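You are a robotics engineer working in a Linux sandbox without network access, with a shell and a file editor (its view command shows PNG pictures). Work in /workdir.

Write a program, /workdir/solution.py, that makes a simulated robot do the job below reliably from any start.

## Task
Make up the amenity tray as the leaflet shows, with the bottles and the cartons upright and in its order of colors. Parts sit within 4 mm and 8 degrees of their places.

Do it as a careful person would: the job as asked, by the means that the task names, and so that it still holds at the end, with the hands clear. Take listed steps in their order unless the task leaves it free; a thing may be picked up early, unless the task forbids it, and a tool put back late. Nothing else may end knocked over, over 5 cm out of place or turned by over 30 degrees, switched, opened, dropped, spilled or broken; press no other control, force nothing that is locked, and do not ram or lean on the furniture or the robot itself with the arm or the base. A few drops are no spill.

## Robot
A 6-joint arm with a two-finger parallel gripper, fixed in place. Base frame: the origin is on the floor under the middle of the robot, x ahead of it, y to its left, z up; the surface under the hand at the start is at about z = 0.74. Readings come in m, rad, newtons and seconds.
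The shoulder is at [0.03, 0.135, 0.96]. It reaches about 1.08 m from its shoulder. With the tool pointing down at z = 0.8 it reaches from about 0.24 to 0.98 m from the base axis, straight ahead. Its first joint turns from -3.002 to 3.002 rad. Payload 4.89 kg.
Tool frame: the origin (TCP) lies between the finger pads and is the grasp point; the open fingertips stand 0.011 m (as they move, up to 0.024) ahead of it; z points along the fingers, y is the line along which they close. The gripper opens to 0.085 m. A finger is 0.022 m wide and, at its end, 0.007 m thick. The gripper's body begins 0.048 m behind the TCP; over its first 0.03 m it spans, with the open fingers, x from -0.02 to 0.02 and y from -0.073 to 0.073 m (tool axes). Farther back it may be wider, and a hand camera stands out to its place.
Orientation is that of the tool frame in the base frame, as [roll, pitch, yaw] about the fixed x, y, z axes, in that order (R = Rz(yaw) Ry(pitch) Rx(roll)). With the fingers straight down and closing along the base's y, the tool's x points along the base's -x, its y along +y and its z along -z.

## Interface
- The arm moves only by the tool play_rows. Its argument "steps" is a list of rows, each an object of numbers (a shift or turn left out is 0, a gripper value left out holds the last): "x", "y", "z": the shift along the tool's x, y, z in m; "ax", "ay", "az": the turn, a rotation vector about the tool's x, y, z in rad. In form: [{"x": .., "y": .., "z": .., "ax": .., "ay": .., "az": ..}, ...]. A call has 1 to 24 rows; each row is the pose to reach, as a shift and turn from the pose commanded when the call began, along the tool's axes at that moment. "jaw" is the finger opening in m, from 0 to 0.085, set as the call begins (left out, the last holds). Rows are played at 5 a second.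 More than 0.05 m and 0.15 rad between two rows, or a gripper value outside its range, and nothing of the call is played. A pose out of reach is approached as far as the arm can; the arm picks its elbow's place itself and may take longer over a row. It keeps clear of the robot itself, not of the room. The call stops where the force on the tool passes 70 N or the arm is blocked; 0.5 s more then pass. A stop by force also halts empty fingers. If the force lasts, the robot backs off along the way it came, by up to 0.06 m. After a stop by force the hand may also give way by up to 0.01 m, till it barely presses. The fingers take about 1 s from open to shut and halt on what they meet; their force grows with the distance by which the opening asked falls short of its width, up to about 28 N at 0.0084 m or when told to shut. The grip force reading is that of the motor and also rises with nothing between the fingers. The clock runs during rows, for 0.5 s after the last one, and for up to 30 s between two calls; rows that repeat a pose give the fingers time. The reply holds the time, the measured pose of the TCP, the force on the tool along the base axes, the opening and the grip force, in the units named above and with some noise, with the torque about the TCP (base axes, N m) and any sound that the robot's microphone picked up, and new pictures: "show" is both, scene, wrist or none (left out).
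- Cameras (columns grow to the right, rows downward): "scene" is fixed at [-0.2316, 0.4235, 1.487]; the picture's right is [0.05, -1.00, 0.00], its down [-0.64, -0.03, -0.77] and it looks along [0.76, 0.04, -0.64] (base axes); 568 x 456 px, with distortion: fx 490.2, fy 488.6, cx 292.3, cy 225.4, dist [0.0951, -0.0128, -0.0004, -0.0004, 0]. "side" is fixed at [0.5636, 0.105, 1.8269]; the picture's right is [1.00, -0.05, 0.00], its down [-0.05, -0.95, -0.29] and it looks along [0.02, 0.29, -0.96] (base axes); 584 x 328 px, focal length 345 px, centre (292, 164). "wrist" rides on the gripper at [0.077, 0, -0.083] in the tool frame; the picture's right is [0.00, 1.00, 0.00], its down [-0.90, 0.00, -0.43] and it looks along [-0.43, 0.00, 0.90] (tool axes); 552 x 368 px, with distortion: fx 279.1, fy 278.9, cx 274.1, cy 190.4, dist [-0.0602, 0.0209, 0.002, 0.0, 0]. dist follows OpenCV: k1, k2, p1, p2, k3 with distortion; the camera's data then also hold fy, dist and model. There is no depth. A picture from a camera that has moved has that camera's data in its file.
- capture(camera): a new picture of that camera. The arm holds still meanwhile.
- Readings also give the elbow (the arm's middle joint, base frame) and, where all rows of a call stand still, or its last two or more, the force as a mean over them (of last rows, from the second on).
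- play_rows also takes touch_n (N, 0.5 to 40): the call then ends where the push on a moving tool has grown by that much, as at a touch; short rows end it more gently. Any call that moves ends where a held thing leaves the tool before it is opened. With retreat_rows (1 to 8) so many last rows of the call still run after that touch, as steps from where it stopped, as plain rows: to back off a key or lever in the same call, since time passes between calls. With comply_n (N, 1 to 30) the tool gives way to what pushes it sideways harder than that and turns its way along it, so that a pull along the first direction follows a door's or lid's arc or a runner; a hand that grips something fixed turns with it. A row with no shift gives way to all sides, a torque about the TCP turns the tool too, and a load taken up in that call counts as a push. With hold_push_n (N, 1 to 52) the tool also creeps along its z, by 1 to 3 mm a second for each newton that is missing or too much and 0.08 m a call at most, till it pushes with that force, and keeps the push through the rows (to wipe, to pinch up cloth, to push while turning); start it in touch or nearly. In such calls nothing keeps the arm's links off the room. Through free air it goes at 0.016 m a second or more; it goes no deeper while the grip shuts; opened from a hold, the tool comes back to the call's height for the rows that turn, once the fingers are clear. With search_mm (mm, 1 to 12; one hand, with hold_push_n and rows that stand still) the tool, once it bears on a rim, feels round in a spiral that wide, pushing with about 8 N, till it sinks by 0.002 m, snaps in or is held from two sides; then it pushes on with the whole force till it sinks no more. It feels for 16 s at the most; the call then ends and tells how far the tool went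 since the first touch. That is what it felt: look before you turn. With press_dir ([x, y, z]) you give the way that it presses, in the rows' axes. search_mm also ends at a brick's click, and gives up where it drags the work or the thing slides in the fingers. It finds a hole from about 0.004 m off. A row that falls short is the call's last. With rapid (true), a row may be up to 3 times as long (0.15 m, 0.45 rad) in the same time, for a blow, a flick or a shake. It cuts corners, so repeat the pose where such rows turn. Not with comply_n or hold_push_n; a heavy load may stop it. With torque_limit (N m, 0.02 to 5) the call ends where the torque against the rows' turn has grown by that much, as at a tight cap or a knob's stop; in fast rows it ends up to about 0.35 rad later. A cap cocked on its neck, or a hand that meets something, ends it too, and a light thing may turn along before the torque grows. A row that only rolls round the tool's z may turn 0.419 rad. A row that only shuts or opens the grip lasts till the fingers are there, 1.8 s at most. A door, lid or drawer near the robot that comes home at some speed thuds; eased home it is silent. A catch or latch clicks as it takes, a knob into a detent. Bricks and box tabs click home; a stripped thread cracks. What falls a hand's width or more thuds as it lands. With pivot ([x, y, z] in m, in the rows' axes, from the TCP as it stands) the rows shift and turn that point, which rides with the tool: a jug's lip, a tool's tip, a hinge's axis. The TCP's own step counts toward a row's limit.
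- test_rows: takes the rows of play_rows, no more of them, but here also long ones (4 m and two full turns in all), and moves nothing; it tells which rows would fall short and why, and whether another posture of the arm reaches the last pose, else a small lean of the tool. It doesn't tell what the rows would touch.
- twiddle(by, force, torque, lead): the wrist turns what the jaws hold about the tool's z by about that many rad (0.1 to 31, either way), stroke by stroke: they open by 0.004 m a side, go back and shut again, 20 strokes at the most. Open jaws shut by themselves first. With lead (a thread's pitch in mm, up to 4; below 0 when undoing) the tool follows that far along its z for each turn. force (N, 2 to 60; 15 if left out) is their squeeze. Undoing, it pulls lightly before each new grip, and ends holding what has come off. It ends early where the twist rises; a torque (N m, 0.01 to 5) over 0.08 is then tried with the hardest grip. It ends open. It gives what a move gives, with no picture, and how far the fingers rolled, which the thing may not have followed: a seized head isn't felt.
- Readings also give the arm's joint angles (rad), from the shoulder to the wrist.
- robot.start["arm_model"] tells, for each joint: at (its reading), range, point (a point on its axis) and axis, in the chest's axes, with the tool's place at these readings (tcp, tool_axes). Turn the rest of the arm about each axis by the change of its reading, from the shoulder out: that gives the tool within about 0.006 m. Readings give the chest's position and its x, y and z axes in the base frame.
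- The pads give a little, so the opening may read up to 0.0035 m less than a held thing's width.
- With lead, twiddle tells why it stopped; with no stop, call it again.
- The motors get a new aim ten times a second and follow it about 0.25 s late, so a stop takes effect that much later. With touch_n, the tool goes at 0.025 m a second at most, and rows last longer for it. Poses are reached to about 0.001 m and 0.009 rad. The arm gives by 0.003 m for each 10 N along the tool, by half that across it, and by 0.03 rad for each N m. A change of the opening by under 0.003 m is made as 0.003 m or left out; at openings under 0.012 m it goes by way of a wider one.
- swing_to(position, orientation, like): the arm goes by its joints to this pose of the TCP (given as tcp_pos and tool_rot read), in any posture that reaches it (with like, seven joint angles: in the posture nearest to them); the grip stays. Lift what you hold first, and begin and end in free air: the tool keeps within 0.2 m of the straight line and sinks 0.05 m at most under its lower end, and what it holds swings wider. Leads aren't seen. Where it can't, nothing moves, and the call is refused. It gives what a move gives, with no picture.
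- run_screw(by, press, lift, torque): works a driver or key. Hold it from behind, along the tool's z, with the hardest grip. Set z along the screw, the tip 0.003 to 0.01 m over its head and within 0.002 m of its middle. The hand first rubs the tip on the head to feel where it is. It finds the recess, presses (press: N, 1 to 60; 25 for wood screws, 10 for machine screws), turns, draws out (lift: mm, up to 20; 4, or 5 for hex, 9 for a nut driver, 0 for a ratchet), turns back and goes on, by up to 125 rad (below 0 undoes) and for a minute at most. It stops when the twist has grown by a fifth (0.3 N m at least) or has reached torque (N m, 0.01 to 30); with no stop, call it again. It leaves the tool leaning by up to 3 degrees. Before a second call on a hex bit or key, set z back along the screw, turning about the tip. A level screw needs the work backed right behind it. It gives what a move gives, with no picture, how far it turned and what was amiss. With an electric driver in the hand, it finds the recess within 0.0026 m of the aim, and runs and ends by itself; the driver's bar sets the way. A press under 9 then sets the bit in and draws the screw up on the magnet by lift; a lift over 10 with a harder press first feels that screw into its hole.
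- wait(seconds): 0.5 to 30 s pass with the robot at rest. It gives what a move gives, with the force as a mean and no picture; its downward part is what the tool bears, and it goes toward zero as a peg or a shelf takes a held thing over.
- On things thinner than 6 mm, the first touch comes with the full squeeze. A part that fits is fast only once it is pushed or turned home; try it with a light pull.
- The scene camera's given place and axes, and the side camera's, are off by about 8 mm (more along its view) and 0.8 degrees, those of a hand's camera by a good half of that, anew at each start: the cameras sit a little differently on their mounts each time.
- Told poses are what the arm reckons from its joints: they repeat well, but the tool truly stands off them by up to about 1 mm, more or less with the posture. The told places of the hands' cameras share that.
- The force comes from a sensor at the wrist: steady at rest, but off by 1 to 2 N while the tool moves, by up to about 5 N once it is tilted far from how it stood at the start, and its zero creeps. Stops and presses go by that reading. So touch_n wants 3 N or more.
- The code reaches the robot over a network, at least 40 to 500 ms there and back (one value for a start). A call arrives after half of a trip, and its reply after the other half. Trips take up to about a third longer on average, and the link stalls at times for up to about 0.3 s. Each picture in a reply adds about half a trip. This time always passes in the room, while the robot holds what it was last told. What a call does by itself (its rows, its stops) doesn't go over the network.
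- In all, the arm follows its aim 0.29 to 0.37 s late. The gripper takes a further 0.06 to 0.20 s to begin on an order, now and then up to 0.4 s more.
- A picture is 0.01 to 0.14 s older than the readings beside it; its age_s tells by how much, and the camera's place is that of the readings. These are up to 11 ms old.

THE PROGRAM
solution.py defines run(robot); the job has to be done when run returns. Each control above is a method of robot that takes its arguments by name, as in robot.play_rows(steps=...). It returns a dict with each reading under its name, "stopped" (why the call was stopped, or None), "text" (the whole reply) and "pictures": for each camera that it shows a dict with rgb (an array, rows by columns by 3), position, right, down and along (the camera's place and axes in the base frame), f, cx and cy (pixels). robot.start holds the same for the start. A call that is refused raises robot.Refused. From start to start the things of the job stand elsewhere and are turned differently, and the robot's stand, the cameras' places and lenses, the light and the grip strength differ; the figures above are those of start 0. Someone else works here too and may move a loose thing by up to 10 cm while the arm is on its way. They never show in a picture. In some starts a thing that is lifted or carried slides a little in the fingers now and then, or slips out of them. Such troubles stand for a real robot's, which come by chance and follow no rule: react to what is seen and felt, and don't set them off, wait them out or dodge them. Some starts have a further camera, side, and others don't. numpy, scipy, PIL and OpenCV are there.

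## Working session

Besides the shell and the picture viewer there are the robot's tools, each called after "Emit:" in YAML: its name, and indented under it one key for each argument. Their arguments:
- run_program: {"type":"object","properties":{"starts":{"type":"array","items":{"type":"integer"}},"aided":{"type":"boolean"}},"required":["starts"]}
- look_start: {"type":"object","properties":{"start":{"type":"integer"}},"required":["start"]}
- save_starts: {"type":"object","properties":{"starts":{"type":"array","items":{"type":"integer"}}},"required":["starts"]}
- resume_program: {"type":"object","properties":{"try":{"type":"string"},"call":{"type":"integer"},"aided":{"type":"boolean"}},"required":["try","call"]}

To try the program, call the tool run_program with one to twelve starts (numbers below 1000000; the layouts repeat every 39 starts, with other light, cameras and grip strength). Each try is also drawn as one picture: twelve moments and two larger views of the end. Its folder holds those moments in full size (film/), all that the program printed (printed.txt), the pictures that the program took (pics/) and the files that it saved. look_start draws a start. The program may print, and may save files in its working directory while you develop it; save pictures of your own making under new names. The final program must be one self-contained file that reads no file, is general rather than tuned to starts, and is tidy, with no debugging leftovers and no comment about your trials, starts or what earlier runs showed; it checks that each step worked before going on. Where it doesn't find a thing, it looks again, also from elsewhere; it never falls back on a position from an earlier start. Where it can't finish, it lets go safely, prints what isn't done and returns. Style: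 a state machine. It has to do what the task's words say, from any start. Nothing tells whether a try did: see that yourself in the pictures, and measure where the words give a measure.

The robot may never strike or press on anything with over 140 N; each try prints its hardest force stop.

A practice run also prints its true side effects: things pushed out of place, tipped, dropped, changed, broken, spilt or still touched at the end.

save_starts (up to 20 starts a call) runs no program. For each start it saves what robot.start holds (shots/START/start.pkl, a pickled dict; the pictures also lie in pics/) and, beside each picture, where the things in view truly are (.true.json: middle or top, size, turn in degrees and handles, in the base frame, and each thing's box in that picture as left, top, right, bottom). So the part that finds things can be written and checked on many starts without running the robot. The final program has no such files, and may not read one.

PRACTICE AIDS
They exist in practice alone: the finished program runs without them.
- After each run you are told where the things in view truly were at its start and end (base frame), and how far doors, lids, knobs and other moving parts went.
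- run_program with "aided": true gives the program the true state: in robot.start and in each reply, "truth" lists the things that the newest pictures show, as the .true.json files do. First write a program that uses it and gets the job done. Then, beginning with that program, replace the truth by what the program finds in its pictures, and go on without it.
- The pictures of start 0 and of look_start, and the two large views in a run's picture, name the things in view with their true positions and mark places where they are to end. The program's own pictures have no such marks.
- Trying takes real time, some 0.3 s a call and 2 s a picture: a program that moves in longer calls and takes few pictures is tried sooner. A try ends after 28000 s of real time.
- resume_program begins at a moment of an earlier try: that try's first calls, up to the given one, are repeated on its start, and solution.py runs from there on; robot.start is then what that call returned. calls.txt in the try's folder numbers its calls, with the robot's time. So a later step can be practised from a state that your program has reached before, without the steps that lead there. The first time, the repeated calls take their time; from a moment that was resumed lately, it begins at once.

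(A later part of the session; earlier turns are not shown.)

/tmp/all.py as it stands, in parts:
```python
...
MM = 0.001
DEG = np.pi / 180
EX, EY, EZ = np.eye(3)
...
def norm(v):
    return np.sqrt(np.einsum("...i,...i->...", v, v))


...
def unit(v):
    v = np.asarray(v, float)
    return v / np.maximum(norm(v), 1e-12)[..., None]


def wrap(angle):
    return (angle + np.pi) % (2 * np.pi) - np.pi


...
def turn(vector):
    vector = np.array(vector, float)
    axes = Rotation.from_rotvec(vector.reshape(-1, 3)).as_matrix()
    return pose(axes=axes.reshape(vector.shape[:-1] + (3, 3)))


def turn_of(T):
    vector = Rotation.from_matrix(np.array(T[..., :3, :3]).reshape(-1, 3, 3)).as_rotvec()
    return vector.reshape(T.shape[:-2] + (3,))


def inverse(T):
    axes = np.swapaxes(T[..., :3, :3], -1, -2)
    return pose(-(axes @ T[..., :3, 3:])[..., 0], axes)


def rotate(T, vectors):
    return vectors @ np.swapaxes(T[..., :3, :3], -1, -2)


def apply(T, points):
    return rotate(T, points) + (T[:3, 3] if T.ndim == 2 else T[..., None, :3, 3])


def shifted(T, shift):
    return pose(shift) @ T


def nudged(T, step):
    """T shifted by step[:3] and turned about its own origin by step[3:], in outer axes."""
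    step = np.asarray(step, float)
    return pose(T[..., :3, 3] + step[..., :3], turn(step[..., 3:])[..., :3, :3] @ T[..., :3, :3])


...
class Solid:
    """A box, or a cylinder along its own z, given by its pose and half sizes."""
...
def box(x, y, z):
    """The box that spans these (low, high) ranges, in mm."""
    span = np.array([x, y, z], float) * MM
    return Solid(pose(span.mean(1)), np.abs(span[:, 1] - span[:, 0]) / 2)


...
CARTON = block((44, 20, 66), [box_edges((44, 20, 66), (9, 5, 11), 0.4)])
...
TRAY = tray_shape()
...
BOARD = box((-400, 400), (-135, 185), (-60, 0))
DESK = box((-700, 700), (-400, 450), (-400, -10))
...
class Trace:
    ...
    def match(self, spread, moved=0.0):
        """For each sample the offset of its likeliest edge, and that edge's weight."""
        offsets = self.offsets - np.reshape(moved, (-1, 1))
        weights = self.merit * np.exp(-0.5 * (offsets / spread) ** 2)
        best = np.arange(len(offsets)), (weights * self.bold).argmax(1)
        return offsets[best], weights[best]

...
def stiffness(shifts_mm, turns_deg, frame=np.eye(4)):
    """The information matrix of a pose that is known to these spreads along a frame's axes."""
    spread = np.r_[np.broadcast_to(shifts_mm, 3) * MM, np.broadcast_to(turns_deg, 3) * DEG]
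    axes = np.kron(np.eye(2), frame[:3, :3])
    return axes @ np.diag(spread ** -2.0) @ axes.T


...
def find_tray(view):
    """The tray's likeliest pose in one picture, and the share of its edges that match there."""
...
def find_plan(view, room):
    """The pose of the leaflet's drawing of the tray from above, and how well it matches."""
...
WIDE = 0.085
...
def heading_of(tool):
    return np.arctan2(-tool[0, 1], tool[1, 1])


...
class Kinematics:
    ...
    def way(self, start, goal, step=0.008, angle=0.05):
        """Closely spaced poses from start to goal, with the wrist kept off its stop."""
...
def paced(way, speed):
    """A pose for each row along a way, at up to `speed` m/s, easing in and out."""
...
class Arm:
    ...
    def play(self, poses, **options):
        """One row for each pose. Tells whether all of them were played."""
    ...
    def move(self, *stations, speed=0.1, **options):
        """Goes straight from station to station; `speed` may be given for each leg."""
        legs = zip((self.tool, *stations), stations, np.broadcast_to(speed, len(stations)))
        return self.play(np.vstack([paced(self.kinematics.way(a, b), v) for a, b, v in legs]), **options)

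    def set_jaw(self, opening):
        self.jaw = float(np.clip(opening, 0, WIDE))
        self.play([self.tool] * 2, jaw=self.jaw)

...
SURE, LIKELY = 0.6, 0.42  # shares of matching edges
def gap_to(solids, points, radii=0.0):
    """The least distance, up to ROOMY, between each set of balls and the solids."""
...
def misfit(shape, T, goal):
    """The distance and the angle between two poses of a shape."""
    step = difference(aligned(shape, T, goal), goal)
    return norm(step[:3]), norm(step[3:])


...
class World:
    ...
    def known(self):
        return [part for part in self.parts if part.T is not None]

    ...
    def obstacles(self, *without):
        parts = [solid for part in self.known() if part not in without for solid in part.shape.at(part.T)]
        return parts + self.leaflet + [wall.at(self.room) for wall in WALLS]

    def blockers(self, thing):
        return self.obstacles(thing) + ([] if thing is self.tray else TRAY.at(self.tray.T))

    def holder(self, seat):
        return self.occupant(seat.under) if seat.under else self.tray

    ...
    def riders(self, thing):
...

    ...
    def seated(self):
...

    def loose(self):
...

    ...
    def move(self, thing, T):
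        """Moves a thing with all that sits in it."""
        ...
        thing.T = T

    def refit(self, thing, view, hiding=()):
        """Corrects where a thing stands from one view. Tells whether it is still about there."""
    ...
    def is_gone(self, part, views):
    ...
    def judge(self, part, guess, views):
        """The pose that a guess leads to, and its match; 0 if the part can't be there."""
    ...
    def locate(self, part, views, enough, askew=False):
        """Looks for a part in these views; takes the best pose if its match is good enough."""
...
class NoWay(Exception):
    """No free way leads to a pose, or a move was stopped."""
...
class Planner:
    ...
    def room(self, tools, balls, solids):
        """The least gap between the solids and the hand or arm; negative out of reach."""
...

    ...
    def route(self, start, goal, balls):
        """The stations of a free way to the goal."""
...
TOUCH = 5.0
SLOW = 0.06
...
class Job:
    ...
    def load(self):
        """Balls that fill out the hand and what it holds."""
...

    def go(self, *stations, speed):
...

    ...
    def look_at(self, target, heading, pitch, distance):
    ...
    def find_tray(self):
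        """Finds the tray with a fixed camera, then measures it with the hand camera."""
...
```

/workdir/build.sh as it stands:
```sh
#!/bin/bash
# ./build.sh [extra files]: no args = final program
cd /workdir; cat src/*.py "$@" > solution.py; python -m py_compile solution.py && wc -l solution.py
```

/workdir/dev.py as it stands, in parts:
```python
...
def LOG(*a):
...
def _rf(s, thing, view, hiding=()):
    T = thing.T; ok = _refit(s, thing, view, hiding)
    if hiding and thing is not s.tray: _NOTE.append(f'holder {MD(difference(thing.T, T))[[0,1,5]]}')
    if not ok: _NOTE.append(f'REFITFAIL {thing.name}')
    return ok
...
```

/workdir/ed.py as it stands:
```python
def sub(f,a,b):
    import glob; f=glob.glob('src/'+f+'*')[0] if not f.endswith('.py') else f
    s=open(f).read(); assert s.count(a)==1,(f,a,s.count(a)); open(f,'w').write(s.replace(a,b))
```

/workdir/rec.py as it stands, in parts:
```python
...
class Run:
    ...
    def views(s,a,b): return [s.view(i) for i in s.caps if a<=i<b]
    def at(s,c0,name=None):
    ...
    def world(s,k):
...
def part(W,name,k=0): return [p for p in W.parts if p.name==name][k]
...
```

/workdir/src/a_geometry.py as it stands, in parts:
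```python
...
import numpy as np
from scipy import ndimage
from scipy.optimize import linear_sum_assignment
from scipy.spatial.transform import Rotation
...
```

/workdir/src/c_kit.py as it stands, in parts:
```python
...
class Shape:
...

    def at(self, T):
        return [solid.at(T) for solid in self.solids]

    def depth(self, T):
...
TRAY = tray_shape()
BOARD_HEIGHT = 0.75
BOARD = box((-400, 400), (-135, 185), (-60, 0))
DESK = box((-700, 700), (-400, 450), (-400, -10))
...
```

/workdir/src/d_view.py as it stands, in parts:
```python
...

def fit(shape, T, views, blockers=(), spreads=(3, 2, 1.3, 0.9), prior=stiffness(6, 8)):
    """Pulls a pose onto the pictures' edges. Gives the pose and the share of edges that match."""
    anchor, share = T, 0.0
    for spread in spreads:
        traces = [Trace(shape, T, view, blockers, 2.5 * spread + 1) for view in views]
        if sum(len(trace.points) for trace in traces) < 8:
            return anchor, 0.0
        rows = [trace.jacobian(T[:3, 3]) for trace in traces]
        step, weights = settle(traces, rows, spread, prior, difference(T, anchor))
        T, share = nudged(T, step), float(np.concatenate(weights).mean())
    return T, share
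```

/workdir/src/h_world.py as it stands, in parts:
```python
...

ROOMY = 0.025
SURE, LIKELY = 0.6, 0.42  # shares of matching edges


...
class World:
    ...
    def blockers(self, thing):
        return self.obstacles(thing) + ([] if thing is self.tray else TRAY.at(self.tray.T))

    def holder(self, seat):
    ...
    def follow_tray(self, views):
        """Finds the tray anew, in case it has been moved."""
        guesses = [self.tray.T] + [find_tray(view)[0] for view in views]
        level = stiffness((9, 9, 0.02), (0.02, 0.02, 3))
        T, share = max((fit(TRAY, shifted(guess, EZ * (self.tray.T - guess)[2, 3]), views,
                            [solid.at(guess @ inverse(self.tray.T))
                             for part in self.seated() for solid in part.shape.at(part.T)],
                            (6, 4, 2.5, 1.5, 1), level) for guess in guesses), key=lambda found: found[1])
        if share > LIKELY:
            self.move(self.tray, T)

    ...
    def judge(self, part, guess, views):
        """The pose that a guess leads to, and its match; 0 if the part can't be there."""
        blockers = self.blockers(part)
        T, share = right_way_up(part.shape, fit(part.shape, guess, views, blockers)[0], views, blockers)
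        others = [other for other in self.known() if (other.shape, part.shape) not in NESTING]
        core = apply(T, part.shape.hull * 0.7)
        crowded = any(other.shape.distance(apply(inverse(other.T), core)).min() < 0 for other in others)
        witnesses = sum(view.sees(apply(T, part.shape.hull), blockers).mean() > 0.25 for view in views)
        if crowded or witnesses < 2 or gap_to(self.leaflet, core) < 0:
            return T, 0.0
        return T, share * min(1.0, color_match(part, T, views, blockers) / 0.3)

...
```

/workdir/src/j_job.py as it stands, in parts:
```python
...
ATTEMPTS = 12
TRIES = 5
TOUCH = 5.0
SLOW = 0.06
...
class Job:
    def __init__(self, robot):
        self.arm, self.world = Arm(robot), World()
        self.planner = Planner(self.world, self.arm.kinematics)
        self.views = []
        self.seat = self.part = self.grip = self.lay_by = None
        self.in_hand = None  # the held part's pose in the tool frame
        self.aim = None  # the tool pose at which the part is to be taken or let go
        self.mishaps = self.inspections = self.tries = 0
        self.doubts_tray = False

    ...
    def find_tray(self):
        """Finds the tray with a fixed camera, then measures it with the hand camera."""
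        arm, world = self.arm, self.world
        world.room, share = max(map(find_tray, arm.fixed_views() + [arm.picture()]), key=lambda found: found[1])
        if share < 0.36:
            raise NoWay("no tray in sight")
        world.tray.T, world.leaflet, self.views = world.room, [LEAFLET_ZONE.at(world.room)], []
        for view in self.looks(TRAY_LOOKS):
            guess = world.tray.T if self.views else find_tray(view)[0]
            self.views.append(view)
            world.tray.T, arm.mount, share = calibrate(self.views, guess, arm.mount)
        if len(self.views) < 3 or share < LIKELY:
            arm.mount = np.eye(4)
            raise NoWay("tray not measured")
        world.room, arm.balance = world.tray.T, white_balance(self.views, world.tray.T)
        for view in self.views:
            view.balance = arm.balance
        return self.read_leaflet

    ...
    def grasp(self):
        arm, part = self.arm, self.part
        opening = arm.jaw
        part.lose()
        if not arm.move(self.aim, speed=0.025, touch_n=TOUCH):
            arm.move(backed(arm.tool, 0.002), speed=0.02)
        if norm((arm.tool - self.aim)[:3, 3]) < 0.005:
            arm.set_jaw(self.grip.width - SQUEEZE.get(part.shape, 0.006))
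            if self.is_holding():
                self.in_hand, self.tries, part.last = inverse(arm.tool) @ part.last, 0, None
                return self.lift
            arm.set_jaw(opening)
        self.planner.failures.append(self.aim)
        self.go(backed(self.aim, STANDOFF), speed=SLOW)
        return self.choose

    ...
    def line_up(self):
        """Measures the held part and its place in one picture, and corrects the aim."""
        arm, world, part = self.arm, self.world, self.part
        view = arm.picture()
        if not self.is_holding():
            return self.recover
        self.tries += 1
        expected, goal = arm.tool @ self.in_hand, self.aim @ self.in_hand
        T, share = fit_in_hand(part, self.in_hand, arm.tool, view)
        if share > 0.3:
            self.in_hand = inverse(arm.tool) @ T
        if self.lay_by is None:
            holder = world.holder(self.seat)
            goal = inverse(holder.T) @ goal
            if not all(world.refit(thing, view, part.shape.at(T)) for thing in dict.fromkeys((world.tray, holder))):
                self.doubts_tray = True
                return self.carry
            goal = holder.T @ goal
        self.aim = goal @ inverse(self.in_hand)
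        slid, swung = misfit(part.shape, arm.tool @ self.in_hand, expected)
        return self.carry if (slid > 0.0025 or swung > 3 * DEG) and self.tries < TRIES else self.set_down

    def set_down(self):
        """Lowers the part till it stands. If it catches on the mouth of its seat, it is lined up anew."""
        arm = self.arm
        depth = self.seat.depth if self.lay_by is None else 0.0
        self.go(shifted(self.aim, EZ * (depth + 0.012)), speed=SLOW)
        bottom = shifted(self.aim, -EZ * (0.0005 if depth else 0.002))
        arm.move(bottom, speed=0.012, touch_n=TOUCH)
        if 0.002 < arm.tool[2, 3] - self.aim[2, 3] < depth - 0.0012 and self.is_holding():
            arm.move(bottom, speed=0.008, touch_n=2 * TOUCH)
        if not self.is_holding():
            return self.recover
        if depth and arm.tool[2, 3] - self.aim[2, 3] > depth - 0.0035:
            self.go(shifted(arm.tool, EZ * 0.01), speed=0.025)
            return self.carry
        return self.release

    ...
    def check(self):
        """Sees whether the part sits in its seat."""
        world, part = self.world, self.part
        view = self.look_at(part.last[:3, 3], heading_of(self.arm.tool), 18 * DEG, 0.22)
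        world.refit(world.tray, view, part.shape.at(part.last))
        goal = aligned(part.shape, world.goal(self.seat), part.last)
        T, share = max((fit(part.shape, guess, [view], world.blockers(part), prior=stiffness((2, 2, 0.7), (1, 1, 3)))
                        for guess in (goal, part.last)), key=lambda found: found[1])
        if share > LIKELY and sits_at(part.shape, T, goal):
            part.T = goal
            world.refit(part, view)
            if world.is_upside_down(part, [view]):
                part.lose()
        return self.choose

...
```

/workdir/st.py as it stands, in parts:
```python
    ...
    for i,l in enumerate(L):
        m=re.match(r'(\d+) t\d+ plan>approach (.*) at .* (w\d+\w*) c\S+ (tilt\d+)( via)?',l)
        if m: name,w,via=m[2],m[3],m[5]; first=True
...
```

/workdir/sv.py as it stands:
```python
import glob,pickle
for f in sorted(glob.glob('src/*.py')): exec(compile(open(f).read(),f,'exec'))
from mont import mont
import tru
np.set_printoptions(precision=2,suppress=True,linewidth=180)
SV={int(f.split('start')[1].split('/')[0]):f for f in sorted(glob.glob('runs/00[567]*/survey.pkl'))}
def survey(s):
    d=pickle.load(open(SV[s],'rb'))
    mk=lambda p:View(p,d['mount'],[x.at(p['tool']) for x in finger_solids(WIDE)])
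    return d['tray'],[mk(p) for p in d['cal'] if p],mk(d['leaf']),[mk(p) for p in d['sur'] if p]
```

```bash
cd /workdir && cp -r src /tmp/src_012 && python - <<'E'
from ed import sub
sub('a_geo','from scipy import ndimage\n','from scipy import linalg, ndimage\n')
sub('a_geo','''    def at(self, T):
        return Solid(T @ self.T, self.half, self.is_round)
''','''    def at(self, T, grow=0.0):
        return Solid(T @ self.T, self.half + grow, self.is_round)
''')
sub('c_kit','''    def at(self, T):
        return [solid.at(T) for solid in self.solids]
''','''    def at(self, T, grow=0.0):
        return [solid.at(T, grow) for solid in self.solids]
''')
sub('d_view','''def fit(shape, T, views, blockers=(), spreads=(3, 2, 1.3, 0.9), prior=stiffness(6, 8)):
    """Pulls a pose onto the pictures' edges. Gives the pose and the share of edges that match."""
    anchor, share = T, 0.0
''','''def matching_share(traces, weights):
    """The share of edges that match, among those that fix the least well borne out direction."""
    ways, weights = unit(np.vstack([trace.gain for trace in traces])), np.concatenate(weights)
    few = 2 * np.eye(3)
    return float(linalg.eigvalsh(ways.T * weights @ ways + weights.mean() * few, ways.T @ ways + few)[0])


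def fit(shape, T, views, blockers=(), spreads=(3, 2, 1.3, 0.9), prior=stiffness(6, 8)):
    """Pulls a pose onto the pictures' edges. Gives the pose and the share of edges that match."""
    anchor = T
''')
sub('d_view','''        T, share = nudged(T, step), float(np.concatenate(weights).mean())
    return T, share
''','''        T = nudged(T, step)
    return T, matching_share(traces, weights)
''')
sub('c_kit','''BOARD_HEIGHT = 0.75
''','''TRAY_FLOOR = box((-165, 165), (-95, 95), (-60, 6))
BOARD_HEIGHT = 0.75
''')
sub('h_world','''ROOMY = 0.025
''','''ROOMY = 0.025
HALO = 0.003  # edges this near to a seated part are not told from its own
''')
sub('h_world','''        return self.obstacles(thing) + ([] if thing is self.tray else TRAY.at(self.tray.T))
''','''        halos = [solid for part in self.riders(thing) for solid in part.shape.at(part.T, HALO)]
        return self.obstacles(thing) + halos + ([] if thing is self.tray else TRAY.at(self.tray.T))
''')
sub('h_world','''for part in self.seated() for solid in part.shape.at(part.T)],''','''for part in self.seated() for solid in part.shape.at(part.T, HALO)],''')
sub('h_world','''        if crowded or witnesses < 2 or gap_to(self.leaflet, core) < 0:
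''','''        floors = [DESK.at(self.room), BOARD.at(self.room), TRAY_FLOOR.at(self.tray.T)]
        sunk = gap_to(floors, apply(T, part.shape.hull)) < -0.005
        if crowded or sunk or witnesses < 2 or gap_to(self.leaflet, core) < 0:
''')
sub('j_job','''TRIES = 5
''','''TRIES = 8
SIDESTEPS = [(0, 0), (0, 0), (1.2, 0), (-1.2, 0), (0, 1.2), (0, -1.2)]
''')
sub('j_job','self.mishaps = self.inspections = self.tries = 0','self.mishaps = self.inspections = self.tries = self.catches = 0')
sub('j_job','''                self.in_hand, self.tries, part.last = inverse(arm.tool) @ part.last, 0, None
''','''                self.in_hand, part.last = inverse(arm.tool) @ part.last, None
                self.tries = self.catches = 0
''')
sub('j_job','''world.refit(thing, view, part.shape.at(T)) for''','''world.refit(thing, view, part.shape.at(T, MM)) for''')
sub('j_job','''world.refit(world.tray, view, part.shape.at(part.last))''','''world.refit(world.tray, view, part.shape.at(part.last, HALO))''')
sub('j_job','''        """Lowers the part till it stands. If it catches on the mouth of its seat, it is lined up anew."""
        arm = self.arm
        depth = self.seat.depth if self.lay_by is None else 0.0
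        self.go(shifted(self.aim, EZ * (depth + 0.012)), speed=SLOW)
        bottom = shifted(self.aim, -EZ * (0.0005 if depth else 0.002))
        arm.move(bottom, speed=0.012, touch_n=TOUCH)
''','''        """Lowers the part till it stands. If it catches in its seat, it is lined up anew, then tried a little aside."""
        arm = self.arm
        depth = self.seat.depth if self.lay_by is None else 0.0
        aside = rotate(turn(EZ * heading_of(self.aim)), np.array([*SIDESTEPS[self.catches % len(SIDESTEPS)], 0]) * MM)
        top, bottom = (shifted(self.aim, aside + EZ * rise) for rise in (depth + 0.012, -0.0005 if depth else -0.002))
        self.go(top, speed=SLOW)
        arm.move(bottom, speed=0.012, touch_n=TOUCH)
''')
sub('j_job','''        if depth and arm.tool[2, 3] - self.aim[2, 3] > depth - 0.0035:
            self.go(shifted(arm.tool, EZ * 0.01), speed=0.025)
''','''        if depth and arm.tool[2, 3] - self.aim[2, 3] > max(0.0035, depth - 0.0095):
            self.catches += 1
            self.go(top, speed=0.025)
''')
E
cat > t_rep.py <<'E'
# replay perception on recorded runs: python t_rep.py GLOB [i n]
from rec import *
import sys,collections
_fit=fit; LAST=[0]
def fit(*a,**k):
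    r=_fit(*a,**k); LAST[0]=r[1]; return r
st=collections.defaultdict(list)
ds=sorted(glob.glob('runs/'+sys.argv[1])); i,n=(int(sys.argv[2]),int(sys.argv[3])) if len(sys.argv)>2 else (0,1)
for d in ds[i::n]:
    R=Run(d); tag=d.split('start')[1]
    for k,x in enumerate(R.snap):
        nm=x['name']; c=x['c0']
        if tag=='124' and c>390: break
        if nm not in('survey','approach','inspect','search','check','line_up','find_tray','read_leaflet'): continue
        vs=R.views(x['c0'],x['c1']); A=R.world(k)
        if nm=='find_tray': st['tray',''].append((max(find_tray(v)[1] for v in vs[:-6]),tag,c)); continue
        if nm=='read_leaflet': st['plan',''].append((find_plan(vs[-1],A.room)[1],tag,c)); continue
        W=R.world(k-1)
        if nm=='survey':
            vs=R.views(R.snap[0]['c0'],R.snap[0]['c1'])[-6:]+vs
            for e,p in itertools.product((SURE,LIKELY),W.parts):
                if p.T is None: W.locate(p,vs,e)
            for p in W.parts:
                ok=p.T is not None and any(q.T is not None and q.name==p.name and misfit(p.shape,p.T,q.T)[0]<.002 for q in A.parts)
                if not ok: print('SURVEY DIFF',tag,p.name,p.T is None)
                if p.T is not None: st[nm,p.name.split()[-1]].append((W.judge(p,p.T,vs)[1] if 0 else fit(p.shape,p.T,vs,W.blockers(p))[1],tag,c))
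        elif nm in('approach','inspect','search'):
            for g in ([[v] for v in vs] if nm=='approach' else [vs]):
                for p in (W.loose() if nm=='approach' else W.known()):
                    if W.riders(p): continue
                    LAST[0]=None; gone=W.is_gone(p,g); was=A.parts[W.parts.index(p)].T is None
                    if gone and not was: print('NOW GONE',tag,c,nm,p.name,round(LAST[0],2))
                    if LAST[0] is not None and not was: st['review',p.name.split()[-1]].append((LAST[0],tag,c))
        elif nm=='check':
            p=A.parts[x['part']]
            if p.T is not None: st[nm,p.name.split()[-1]].append((fit(p.shape,p.T,vs,A.blockers(p),prior=stiffness((2,2,.7),(1,1,3)))[1],tag,c))
        elif nm=='line_up' and x['in_hand'] is not None and vs:
            p=W.parts[x['part']]; v=vs[0]; T=v.tool@x['in_hand']
            st['hand',p.name.split()[-1]].append((fit(p.shape,T,vs,(),(1.3,),stiffness(.5,.5))[1],tag,c))
            if x['lay_by'] is None:
                h=W.holder(W.seats[x['seat']])
                for th in dict.fromkeys((W.tray,h)):
                    T0=th.T; ok=W.refit(th,v,p.shape.at(T,MM)); st['refit',th.name].append((LAST[0],tag,c))
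                    if not ok: print('REFITFAIL',tag,c,th.name)
                    if th is W.tray: st['-shift',p.name.split()[-1]].append((-norm((th.T-T0)[:3,3])/MM,tag,c))
pickle.dump(dict(st),open(f'/tmp/rep{i}.pkl','wb'))
E
cat > t_rep2.py <<'E'
import pickle,collections,numpy as np
st=collections.defaultdict(list)
for i in (0,1):
    for k,v in pickle.load(open(f'/tmp/rep{i}.pkl','rb')).items(): st[k]+=v
for k in sorted(st):
    l=sorted(st[k]); print(*k,len(l),'med %.2f'%np.median([x[0] for x in l]),' '.join(f'{a:.2f}({t}:{c})' for a,t,c in l[:4]))
E
export OMP_NUM_THREADS=1; (python t_rep.py '01[12]_*' 0 2 & python t_rep.py '01[12]_*' 1 2; wait); python t_rep2.py
```

```text
SURVEY DIFF 135 white bottle TrueTraceback (most recent call last):
  File "/workdir/t_rep.py", line 32, in <module>
    if gone and not was: print('NOW GONE',tag,c,nm,p.name,round(LAST[0],2))
                                                          ~~~~~^^^^^^^^^^^
TypeError: type NoneType doesn't define __round__ method
Traceback (most recent call last):
  File "/workdir/t_rep.py", line 32, in <module>
    if gone and not was: print('NOW GONE',tag,c,nm,p.name,round(LAST[0],2))
                                                          ~~~~~^^^^^^^^^^^
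TypeError: type NoneType doesn't define __round__ method
Traceback (most recent call last):
  File "/workdir/t_rep2.py", line 4, in <module>
    for k,v in pickle.load(open(f'/tmp/rep{i}.pkl','rb')).items(): st[k]+=v
                           ~~~~^^^^^^^^^^^^^^^^^^^^^^^^^
FileNotFoundError: [Errno 2] No such file or directory: '/tmp/rep0.pkl'
```

```bash
cd /workdir && sed -i 's/^st=collections.defaultdict(list)$/import sv; sv.fit=fit\nst=collections.defaultdict(list)/' t_rep.py && export OMP_NUM_THREADS=1; (python t_rep.py '01[12]_*' 0 2 >/tmp/o0 & python t_rep.py '01[12]_*' 1 2 >/tmp/o1; wait); cat /tmp/o0 /tmp/o1 | wc -l; cat /tmp/o0 /tmp/o1 | head -30; python t_rep2.py; python lg.py '012*t135' | head -2 | cut -c1-300
```

```text
8
SURVEY DIFF 135 white bottle True
NOW GONE 135 49 approach white bottle 0.26
NOW GONE 135 219 approach glass cover 0.28
NOW GONE 135 324 search glass 0.27
NOW GONE 114 285 approach glass cover 0.33
NOW GONE 121 284 search glass 0.3
NOW GONE 124 384 search orange carton 0.15
SURVEY DIFF 134 glass True
-shift bottle 88 med -0.31 -1.02(58:108) -0.92(124:104) -0.66(80:124) -0.64(74:183)
-shift carton 70 med -0.16 -1.03(70:362) -1.03(135:410) -0.85(114:408) -0.76(133:430)
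-shift cover 44 med -0.29 -0.88(58:242) -0.83(105:327) -0.68(131:218) -0.59(134:289)
-shift glass 46 med -0.31 -0.80(131:175) -0.75(70:196) -0.72(89:231) -0.72(114:204)
-shift saucer 24 med -0.24 -1.64(134:311) -1.48(135:345) -1.47(84:301) -0.96(105:374)
-shift soap 23 med -0.31 -0.65(80:391) -0.55(89:362) -0.53(126:302) -0.51(74:336)
-shift stand 24 med -0.27 -0.69(135:62) -0.60(134:61) -0.41(58:61) -0.40(78:60)
check bottle 88 med 0.74 0.59(134:205) 0.60(135:90) 0.61(131:159) 0.62(58:91)
check carton 65 med 0.79 0.51(124:358) 0.62(134:363) 0.70(133:436) 0.71(70:390)
check cover 42 med 0.55 0.36(105:309) 0.43(80:300) 0.46(84:260) 0.46(131:224)
check glass 44 med 0.70 0.57(135:260) 0.57(135:236) 0.61(134:228) 0.62(114:210)
check saucer 22 med 0.98 0.91(134:317) 0.91(131:269) 0.92(114:346) 0.93(84:307)
check soap 22 med 0.88 0.81(58:296) 0.85(131:293) 0.85(78:344) 0.85(114:369)
check stand 22 med 0.78 0.65(114:67) 0.67(105:125) 0.68(134:67) 0.70(135:68)
hand bottle 100 med 0.70 0.25(89:140) 0.32(133:108) 0.38(135:137) 0.45(89:209)
hand carton 72 med 0.80 0.35(121:416) 0.59(132:352) 0.59(131:353) 0.59(115:400)
hand cover 44 med 0.85 0.68(114:318) 0.73(134:267) 0.73(133:299) 0.73(122:261)
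hand glass 49 med 0.84 0.32(121:219) 0.52(114:228) 0.60(114:257) 0.68(58:199)
hand saucer 24 med 0.76 0.68(105:374) 0.70(115:295) 0.71(134:311) 0.72(78:316)
hand soap 23 med 0.89 0.71(134:333) 0.78(115:318) 0.81(78:338) 0.81(133:365)
hand stand 31 med 0.85 0.51(105:63) 0.74(105:69) 0.74(105:66) 0.76(125:61)
plan  22 med 0.96 0.94(126:22) 0.94(132:22) 0.95(89:22) 0.95(124:22)
refit bottle stand 88 med 0.79 0.26(125:104) 0.52(114:107) 0.55(134:103) 0.56(114:181)
refit glass 44 med 0.70 0.51(134:267) 0.51(135:314) 0.58(121:274) 0.58(80:318)
refit saucer 23 med 0.88 0.78(114:363) 0.80(70:293) 0.82(137:302) 0.83(125:284)
refit tray 319 med 0.81 0.47(70:271) 0.50(70:264) 0.54(135:388) 0.55(135:292)
review bottle 612 med 0.76 0.26(135:49) 0.34(135:94) 0.41(135:49) 0.44(135:94)
review carton 621 med 0.89 0.15(124:384) 0.56(114:234) 0.57(78:282) 0.59(114:442)
review cover 328 med 0.88 0.28(135:219) 0.33(114:285) 0.37(134:256) 0.37(131:185)
review glass 143 med 0.86 0.27(135:324) 0.30(121:284) 0.44(114:244) 0.48(114:214)
review saucer 169 med 0.82 0.57(80:113) 0.62(84:288) 0.65(133:331) 0.65(126:93)
review soap 226 med 0.81 0.56(114:442) 0.57(114:71) 0.58(84:172) 0.62(114:168)
review stand 54 med 0.79 0.60(115:49) 0.67(114:49) 0.69(115:49) 0.72(105:85)
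survey bottle 87 med 0.74 0.55(115:25) 0.56(114:25) 0.56(134:25) 0.56(133:25)
survey carton 66 med 0.85 0.54(134:25) 0.61(114:25) 0.65(134:25) 0.66(135:25)
survey cover 44 med 0.68 0.55(134:25) 0.57(134:25) 0.59(135:25) 0.59(114:25)
survey glass 43 med 0.61 0.42(114:25) 0.44(134:25) 0.49(135:25) 0.51(114:25)
survey saucer 22 med 0.77 0.60(135:25) 0.63(114:25) 0.65(134:25) 0.65(133:25)
survey soap 22 med 0.75 0.58(135:25) 0.63(114:25) 0.66(58:25) 0.67(134:25)
survey stand 22 med 0.77 0.68(84:25) 0.70(115:25) 0.70(114:25) 0.71(135:25)
tray  22 med 0.88 0.82(121:0) 0.84(131:0) 0.85(126:0) 0.85(114:0)

49 bottle stand at [-290 136 16 0 0 -180] w46 c1.1 tilt15 ok
```

```bash
cd /workdir && python - <<'E'
from ed import sub
sub('d_view','''    """The share of edges that match, among those that fix the least well borne out direction."""
    ways, weights = unit(np.vstack([trace.gain for trace in traces])), np.concatenate(weights)
    few = 2 * np.eye(3)
    return float(linalg.eigvalsh(ways.T * weights @ ways + weights.mean() * few, ways.T @ ways + few)[0])
''','''    """The share of edges that match. It is cut down where those that fix one direction do much worse."""
    ways, weights = unit(np.vstack([trace.gain for trace in traces])), np.concatenate(weights)
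    few = 2 * np.eye(3)
    worst = linalg.eigvalsh(ways.T * weights @ ways + weights.mean() * few, ways.T @ ways + few)[0]
    return float(min(weights.mean(), 1.4 * worst))
''')
sub('j_job','''        """Sees whether the part sits in its seat."""
        world, part = self.world, self.part
        view = self.look_at(part.last[:3, 3], heading_of(self.arm.tool), 18 * DEG, 0.22)
''','''        """Sees from the tray's front whether the part sits in its seat."""
        world, part = self.world, self.part
        front = turn_of(world.room)[2] + 90 * DEG
        heading = front + np.clip(wrap(heading_of(self.arm.tool) - front), -45 * DEG, 45 * DEG)
        view = self.look_at(part.last[:3, 3], heading, 25 * DEG, 0.22)
''')
E
export OMP_NUM_THREADS=1; (python t_rep.py '01[12]_*' 0 2 >/tmp/o0 & python t_rep.py '01[12]_*' 1 2 >/tmp/o1; wait); cat /tmp/o0 /tmp/o1 | head -30; python t_rep2.py | awk '$6+0<0.5 && $1!="-shift"'; for s in 118 121 122 125 126 131 132 133 134 135 137; do echo "== $s"; python lg.py "012*t$s" | grep -E 'LOST|FAIL|NOWAY|LEANT|NOPLAN|none|REFUS' | cut -c1-330; done
```

```text
NOW GONE 124 384 search orange carton 0.21
check cover 42 med 0.65 0.47(105:309) 0.50(80:300) 0.51(131:224) 0.51(84:260)
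hand bottle 100 med 0.76 0.35(89:140) 0.45(133:108) 0.53(135:137) 0.58(89:209)
hand carton 72 med 0.89 0.49(121:416) 0.77(70:338) 0.78(58:359) 0.80(132:352)
hand glass 49 med 0.89 0.45(121:219) 0.67(114:228) 0.78(105:254) 0.79(58:199)
review bottle 612 med 0.81 0.36(135:49) 0.48(135:94) 0.57(135:49) 0.60(114:71)
review carton 621 med 0.93 0.21(124:384) 0.65(114:442) 0.66(114:234) 0.67(114:442)
review cover 328 med 0.91 0.37(114:285) 0.40(135:219) 0.40(131:185) 0.40(58:209)
review glass 143 med 0.91 0.34(135:324) 0.37(121:284) 0.54(114:214) 0.58(114:244)
survey bottle 88 med 0.79 0.46(135:25) 0.68(114:25) 0.68(134:25) 0.69(135:25)
== 118
128 white bottle at [350 -270 6 16 -119 -119] w32 c1.1 tilt45 <STOP 139 row 7: the held thing left the tool [ 1.6  1.1 -1.2]> |138 carry>NOWAY stopped in row 7: the held thing left the tool |139 recover>choose  |S141 white bottle #1 [352 -277 6 16 -119 -119] moved 130.4 q0.77
173 green bottle at [-331 65 44 0 0 54] w32 c0.5 tilt0 <STOP 184 row 23: the held thing left the tool [ 0.6  1.5 -0.1]> THUD |183 carry>NOWAY stopped in row 23: the held thing left the tool |184 recover>choose  |S185 green bottle #1 [-256 60 44 0 0 42] moved 120.2 q0.80
== 121
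116 green bottle at [-388 -5 45 0 0 36] w32 c0.5 tilt0 <STOP 129 row 9: the held thing left the tool [0.2 0.5 0.1]> THUD |127 carry>NOWAY stopped in row 9: the held thing left the tool |129 recover>choose  |S130 green bottle #1 [-199 25 44 0 0 40] moved 121.9 q0.81
262 glass cover at [313 48 6 0 0 36] w60 c1.5 tilt0 |280 check>choose FAIL |S284 glass cover #1 [124 49 82 0 0 180] moved 1.1 q0.81
382 black carton at [275 -129 33 0 0 68] w20 c0.5 tilt0 <STOP 393 row 18: the held thing left the tool [-0.1  1.4  0.3]> THUD |392 carry>NOWAY stopped in row 18: the held thing left the tool |393 recover>choose  |S394 black carton #1 [209 -95 33 0 0 116] moved 120.8 q0.90
== 122
182 glass at [386 146 40 0 0 60] w54 c0.5 tilt0 <STOP 194 row 6: the held thing left the tool [ 0.2  0.1 -0.5]> |193 carry>NOWAY stopped in row 6: the held thing left the tool |194 recover>choose  |S195 glass #1 [379 152 40 0 0 45] moved 119.7 q0.92
== 125
== 126
161 glass at [254 143 40 0 0 54] w54 c0.5 tilt0 |161 approach>choose  LOST ['glass'] |S168 glass #1 [281 131 40 0 0 68] moved 30.5 q0.92
== 131
== 132
== 133
148 green bottle at [-449 -271 6 27 102 91] w32 c1.1 tilt45 <STOP 158 row 5: the held thing left the tool [ 2.4  1.3 -2.1]> |157 lift>NOWAY stopped in row 5: the held thing left the tool |158 recover>choose  |S160 green bottle #1 [-449 -272 6 14 100 80] moved 29.6 q0.79
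240 glass at [302 141 40 0 0 31] w54 c0.5 tilt0 <STOP 251 row 7: the held thing left the tool [0.  0.6 0.4]> |250 carry>NOWAY stopped in row 7: the held thing left the tool |251 recover>choose  |S252 glass #1 [299 144 40 0 0 45] moved 119.9 q0.85
== 134
113 green bottle at [-395 61 44 0 0 41] w32 c0.5 tilt0 <STOP 124 row 5: the held thing left the tool [ 0.  -0.8 -0.1]> |123 carry>NOWAY stopped in row 5: the held thing left the tool |124 recover>choose  |S125 green bottle #1 [-466 57 6 -80 -63 80] moved 170.4 q0.75
== 135
264 glass cover at [235 -3 6 0 0 45] w60 c1.5 tilt0 |264 approach>choose  LOST ['glass cover'] |S271 glass cover #1 [314 -26 6 0 0 54] moved 82.2 q0.66
302 glass cover at [375 67 6 0 0 60] w60 c1.5 tilt0 |320 check>choose FAIL |S324 glass cover #1 [124 48 81 0 0 180] moved 1.2 q0.78
== 137
227 glass cover at [367 -19 7 0 0 59] w60 c1.5 tilt0 |227 approach>choose  LOST ['glass cover'] |S234 glass cover #1 [309 -6 7 0 0 50] moved 59.2 q0.80
```

```bash
cd /workdir && cat > stress.py <<'E'


# ======== stress harness (practice only): injected aim errors and drops ========
_CAP = 2600
_RNG = [None]; _BIAS = [np.zeros(3)]; _DROPS = [0]
_sd, _tr, _gr = Job.set_down, Job.travel, Job.grasp
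def _rng(s):
    if _RNG[0] is None: _RNG[0] = np.random.default_rng(int(abs(s.world.room[0, 3]) * 1e7))
    return _RNG[0]
def grasp(s):
    r = _rng(s); a = r.uniform(0, 6.28)
    _BIAS[0] = np.array([np.cos(a), np.sin(a), 0]) * r.uniform(1.2, 2.6) * MM * (r.random() < (0.7 if s.part.shape is CARTON else 0.35))
    return _gr(s)
def set_down(s):
    if s.lay_by is None and norm(_BIAS[0]) > 0:
        LOG('  BIAS', (rotate(inverse(s.world.room), _BIAS[0]) / MM).round(1)); s.aim = shifted(s.aim, _BIAS[0])
    return _sd(s)
def travel(s, goal):
    if s.in_hand is not None and s.tries == 0 and _DROPS[0] < 5 and _rng(s).random() < 0.28:
        _DROPS[0] += 1
        st = s.planner.route(s.arm.tool, goal, s.load())
        P = np.vstack([paced(s.arm.kinematics.way(a, b), 0.15) for a, b in zip((s.arm.tool, *st), st)])
        n = max(1, int(len(P) * _rng(s).uniform(0.3, 0.95)))
        if not s.arm.play(P[:n]): raise NoWay('stopped')
        LOG('  DROP', (apply(inverse(s.world.room), (s.arm.tool @ s.in_hand)[:3, 3]) / MM).round())
        s.arm.play(np.array(list(P[n:n + 2]) + [P[min(n + 1, len(P) - 1)]] * 2), jaw=min(WIDE, s.arm.gap + 0.012))
        s.arm.set_jaw(s.arm.jaw)
        raise NoWay('dropped')
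    return _tr(s, goal)
Job.set_down, Job.travel, Job.grasp = set_down, travel, grasp
E
./build.sh dev.py stress.py
```

```text
1953 solution.py
```

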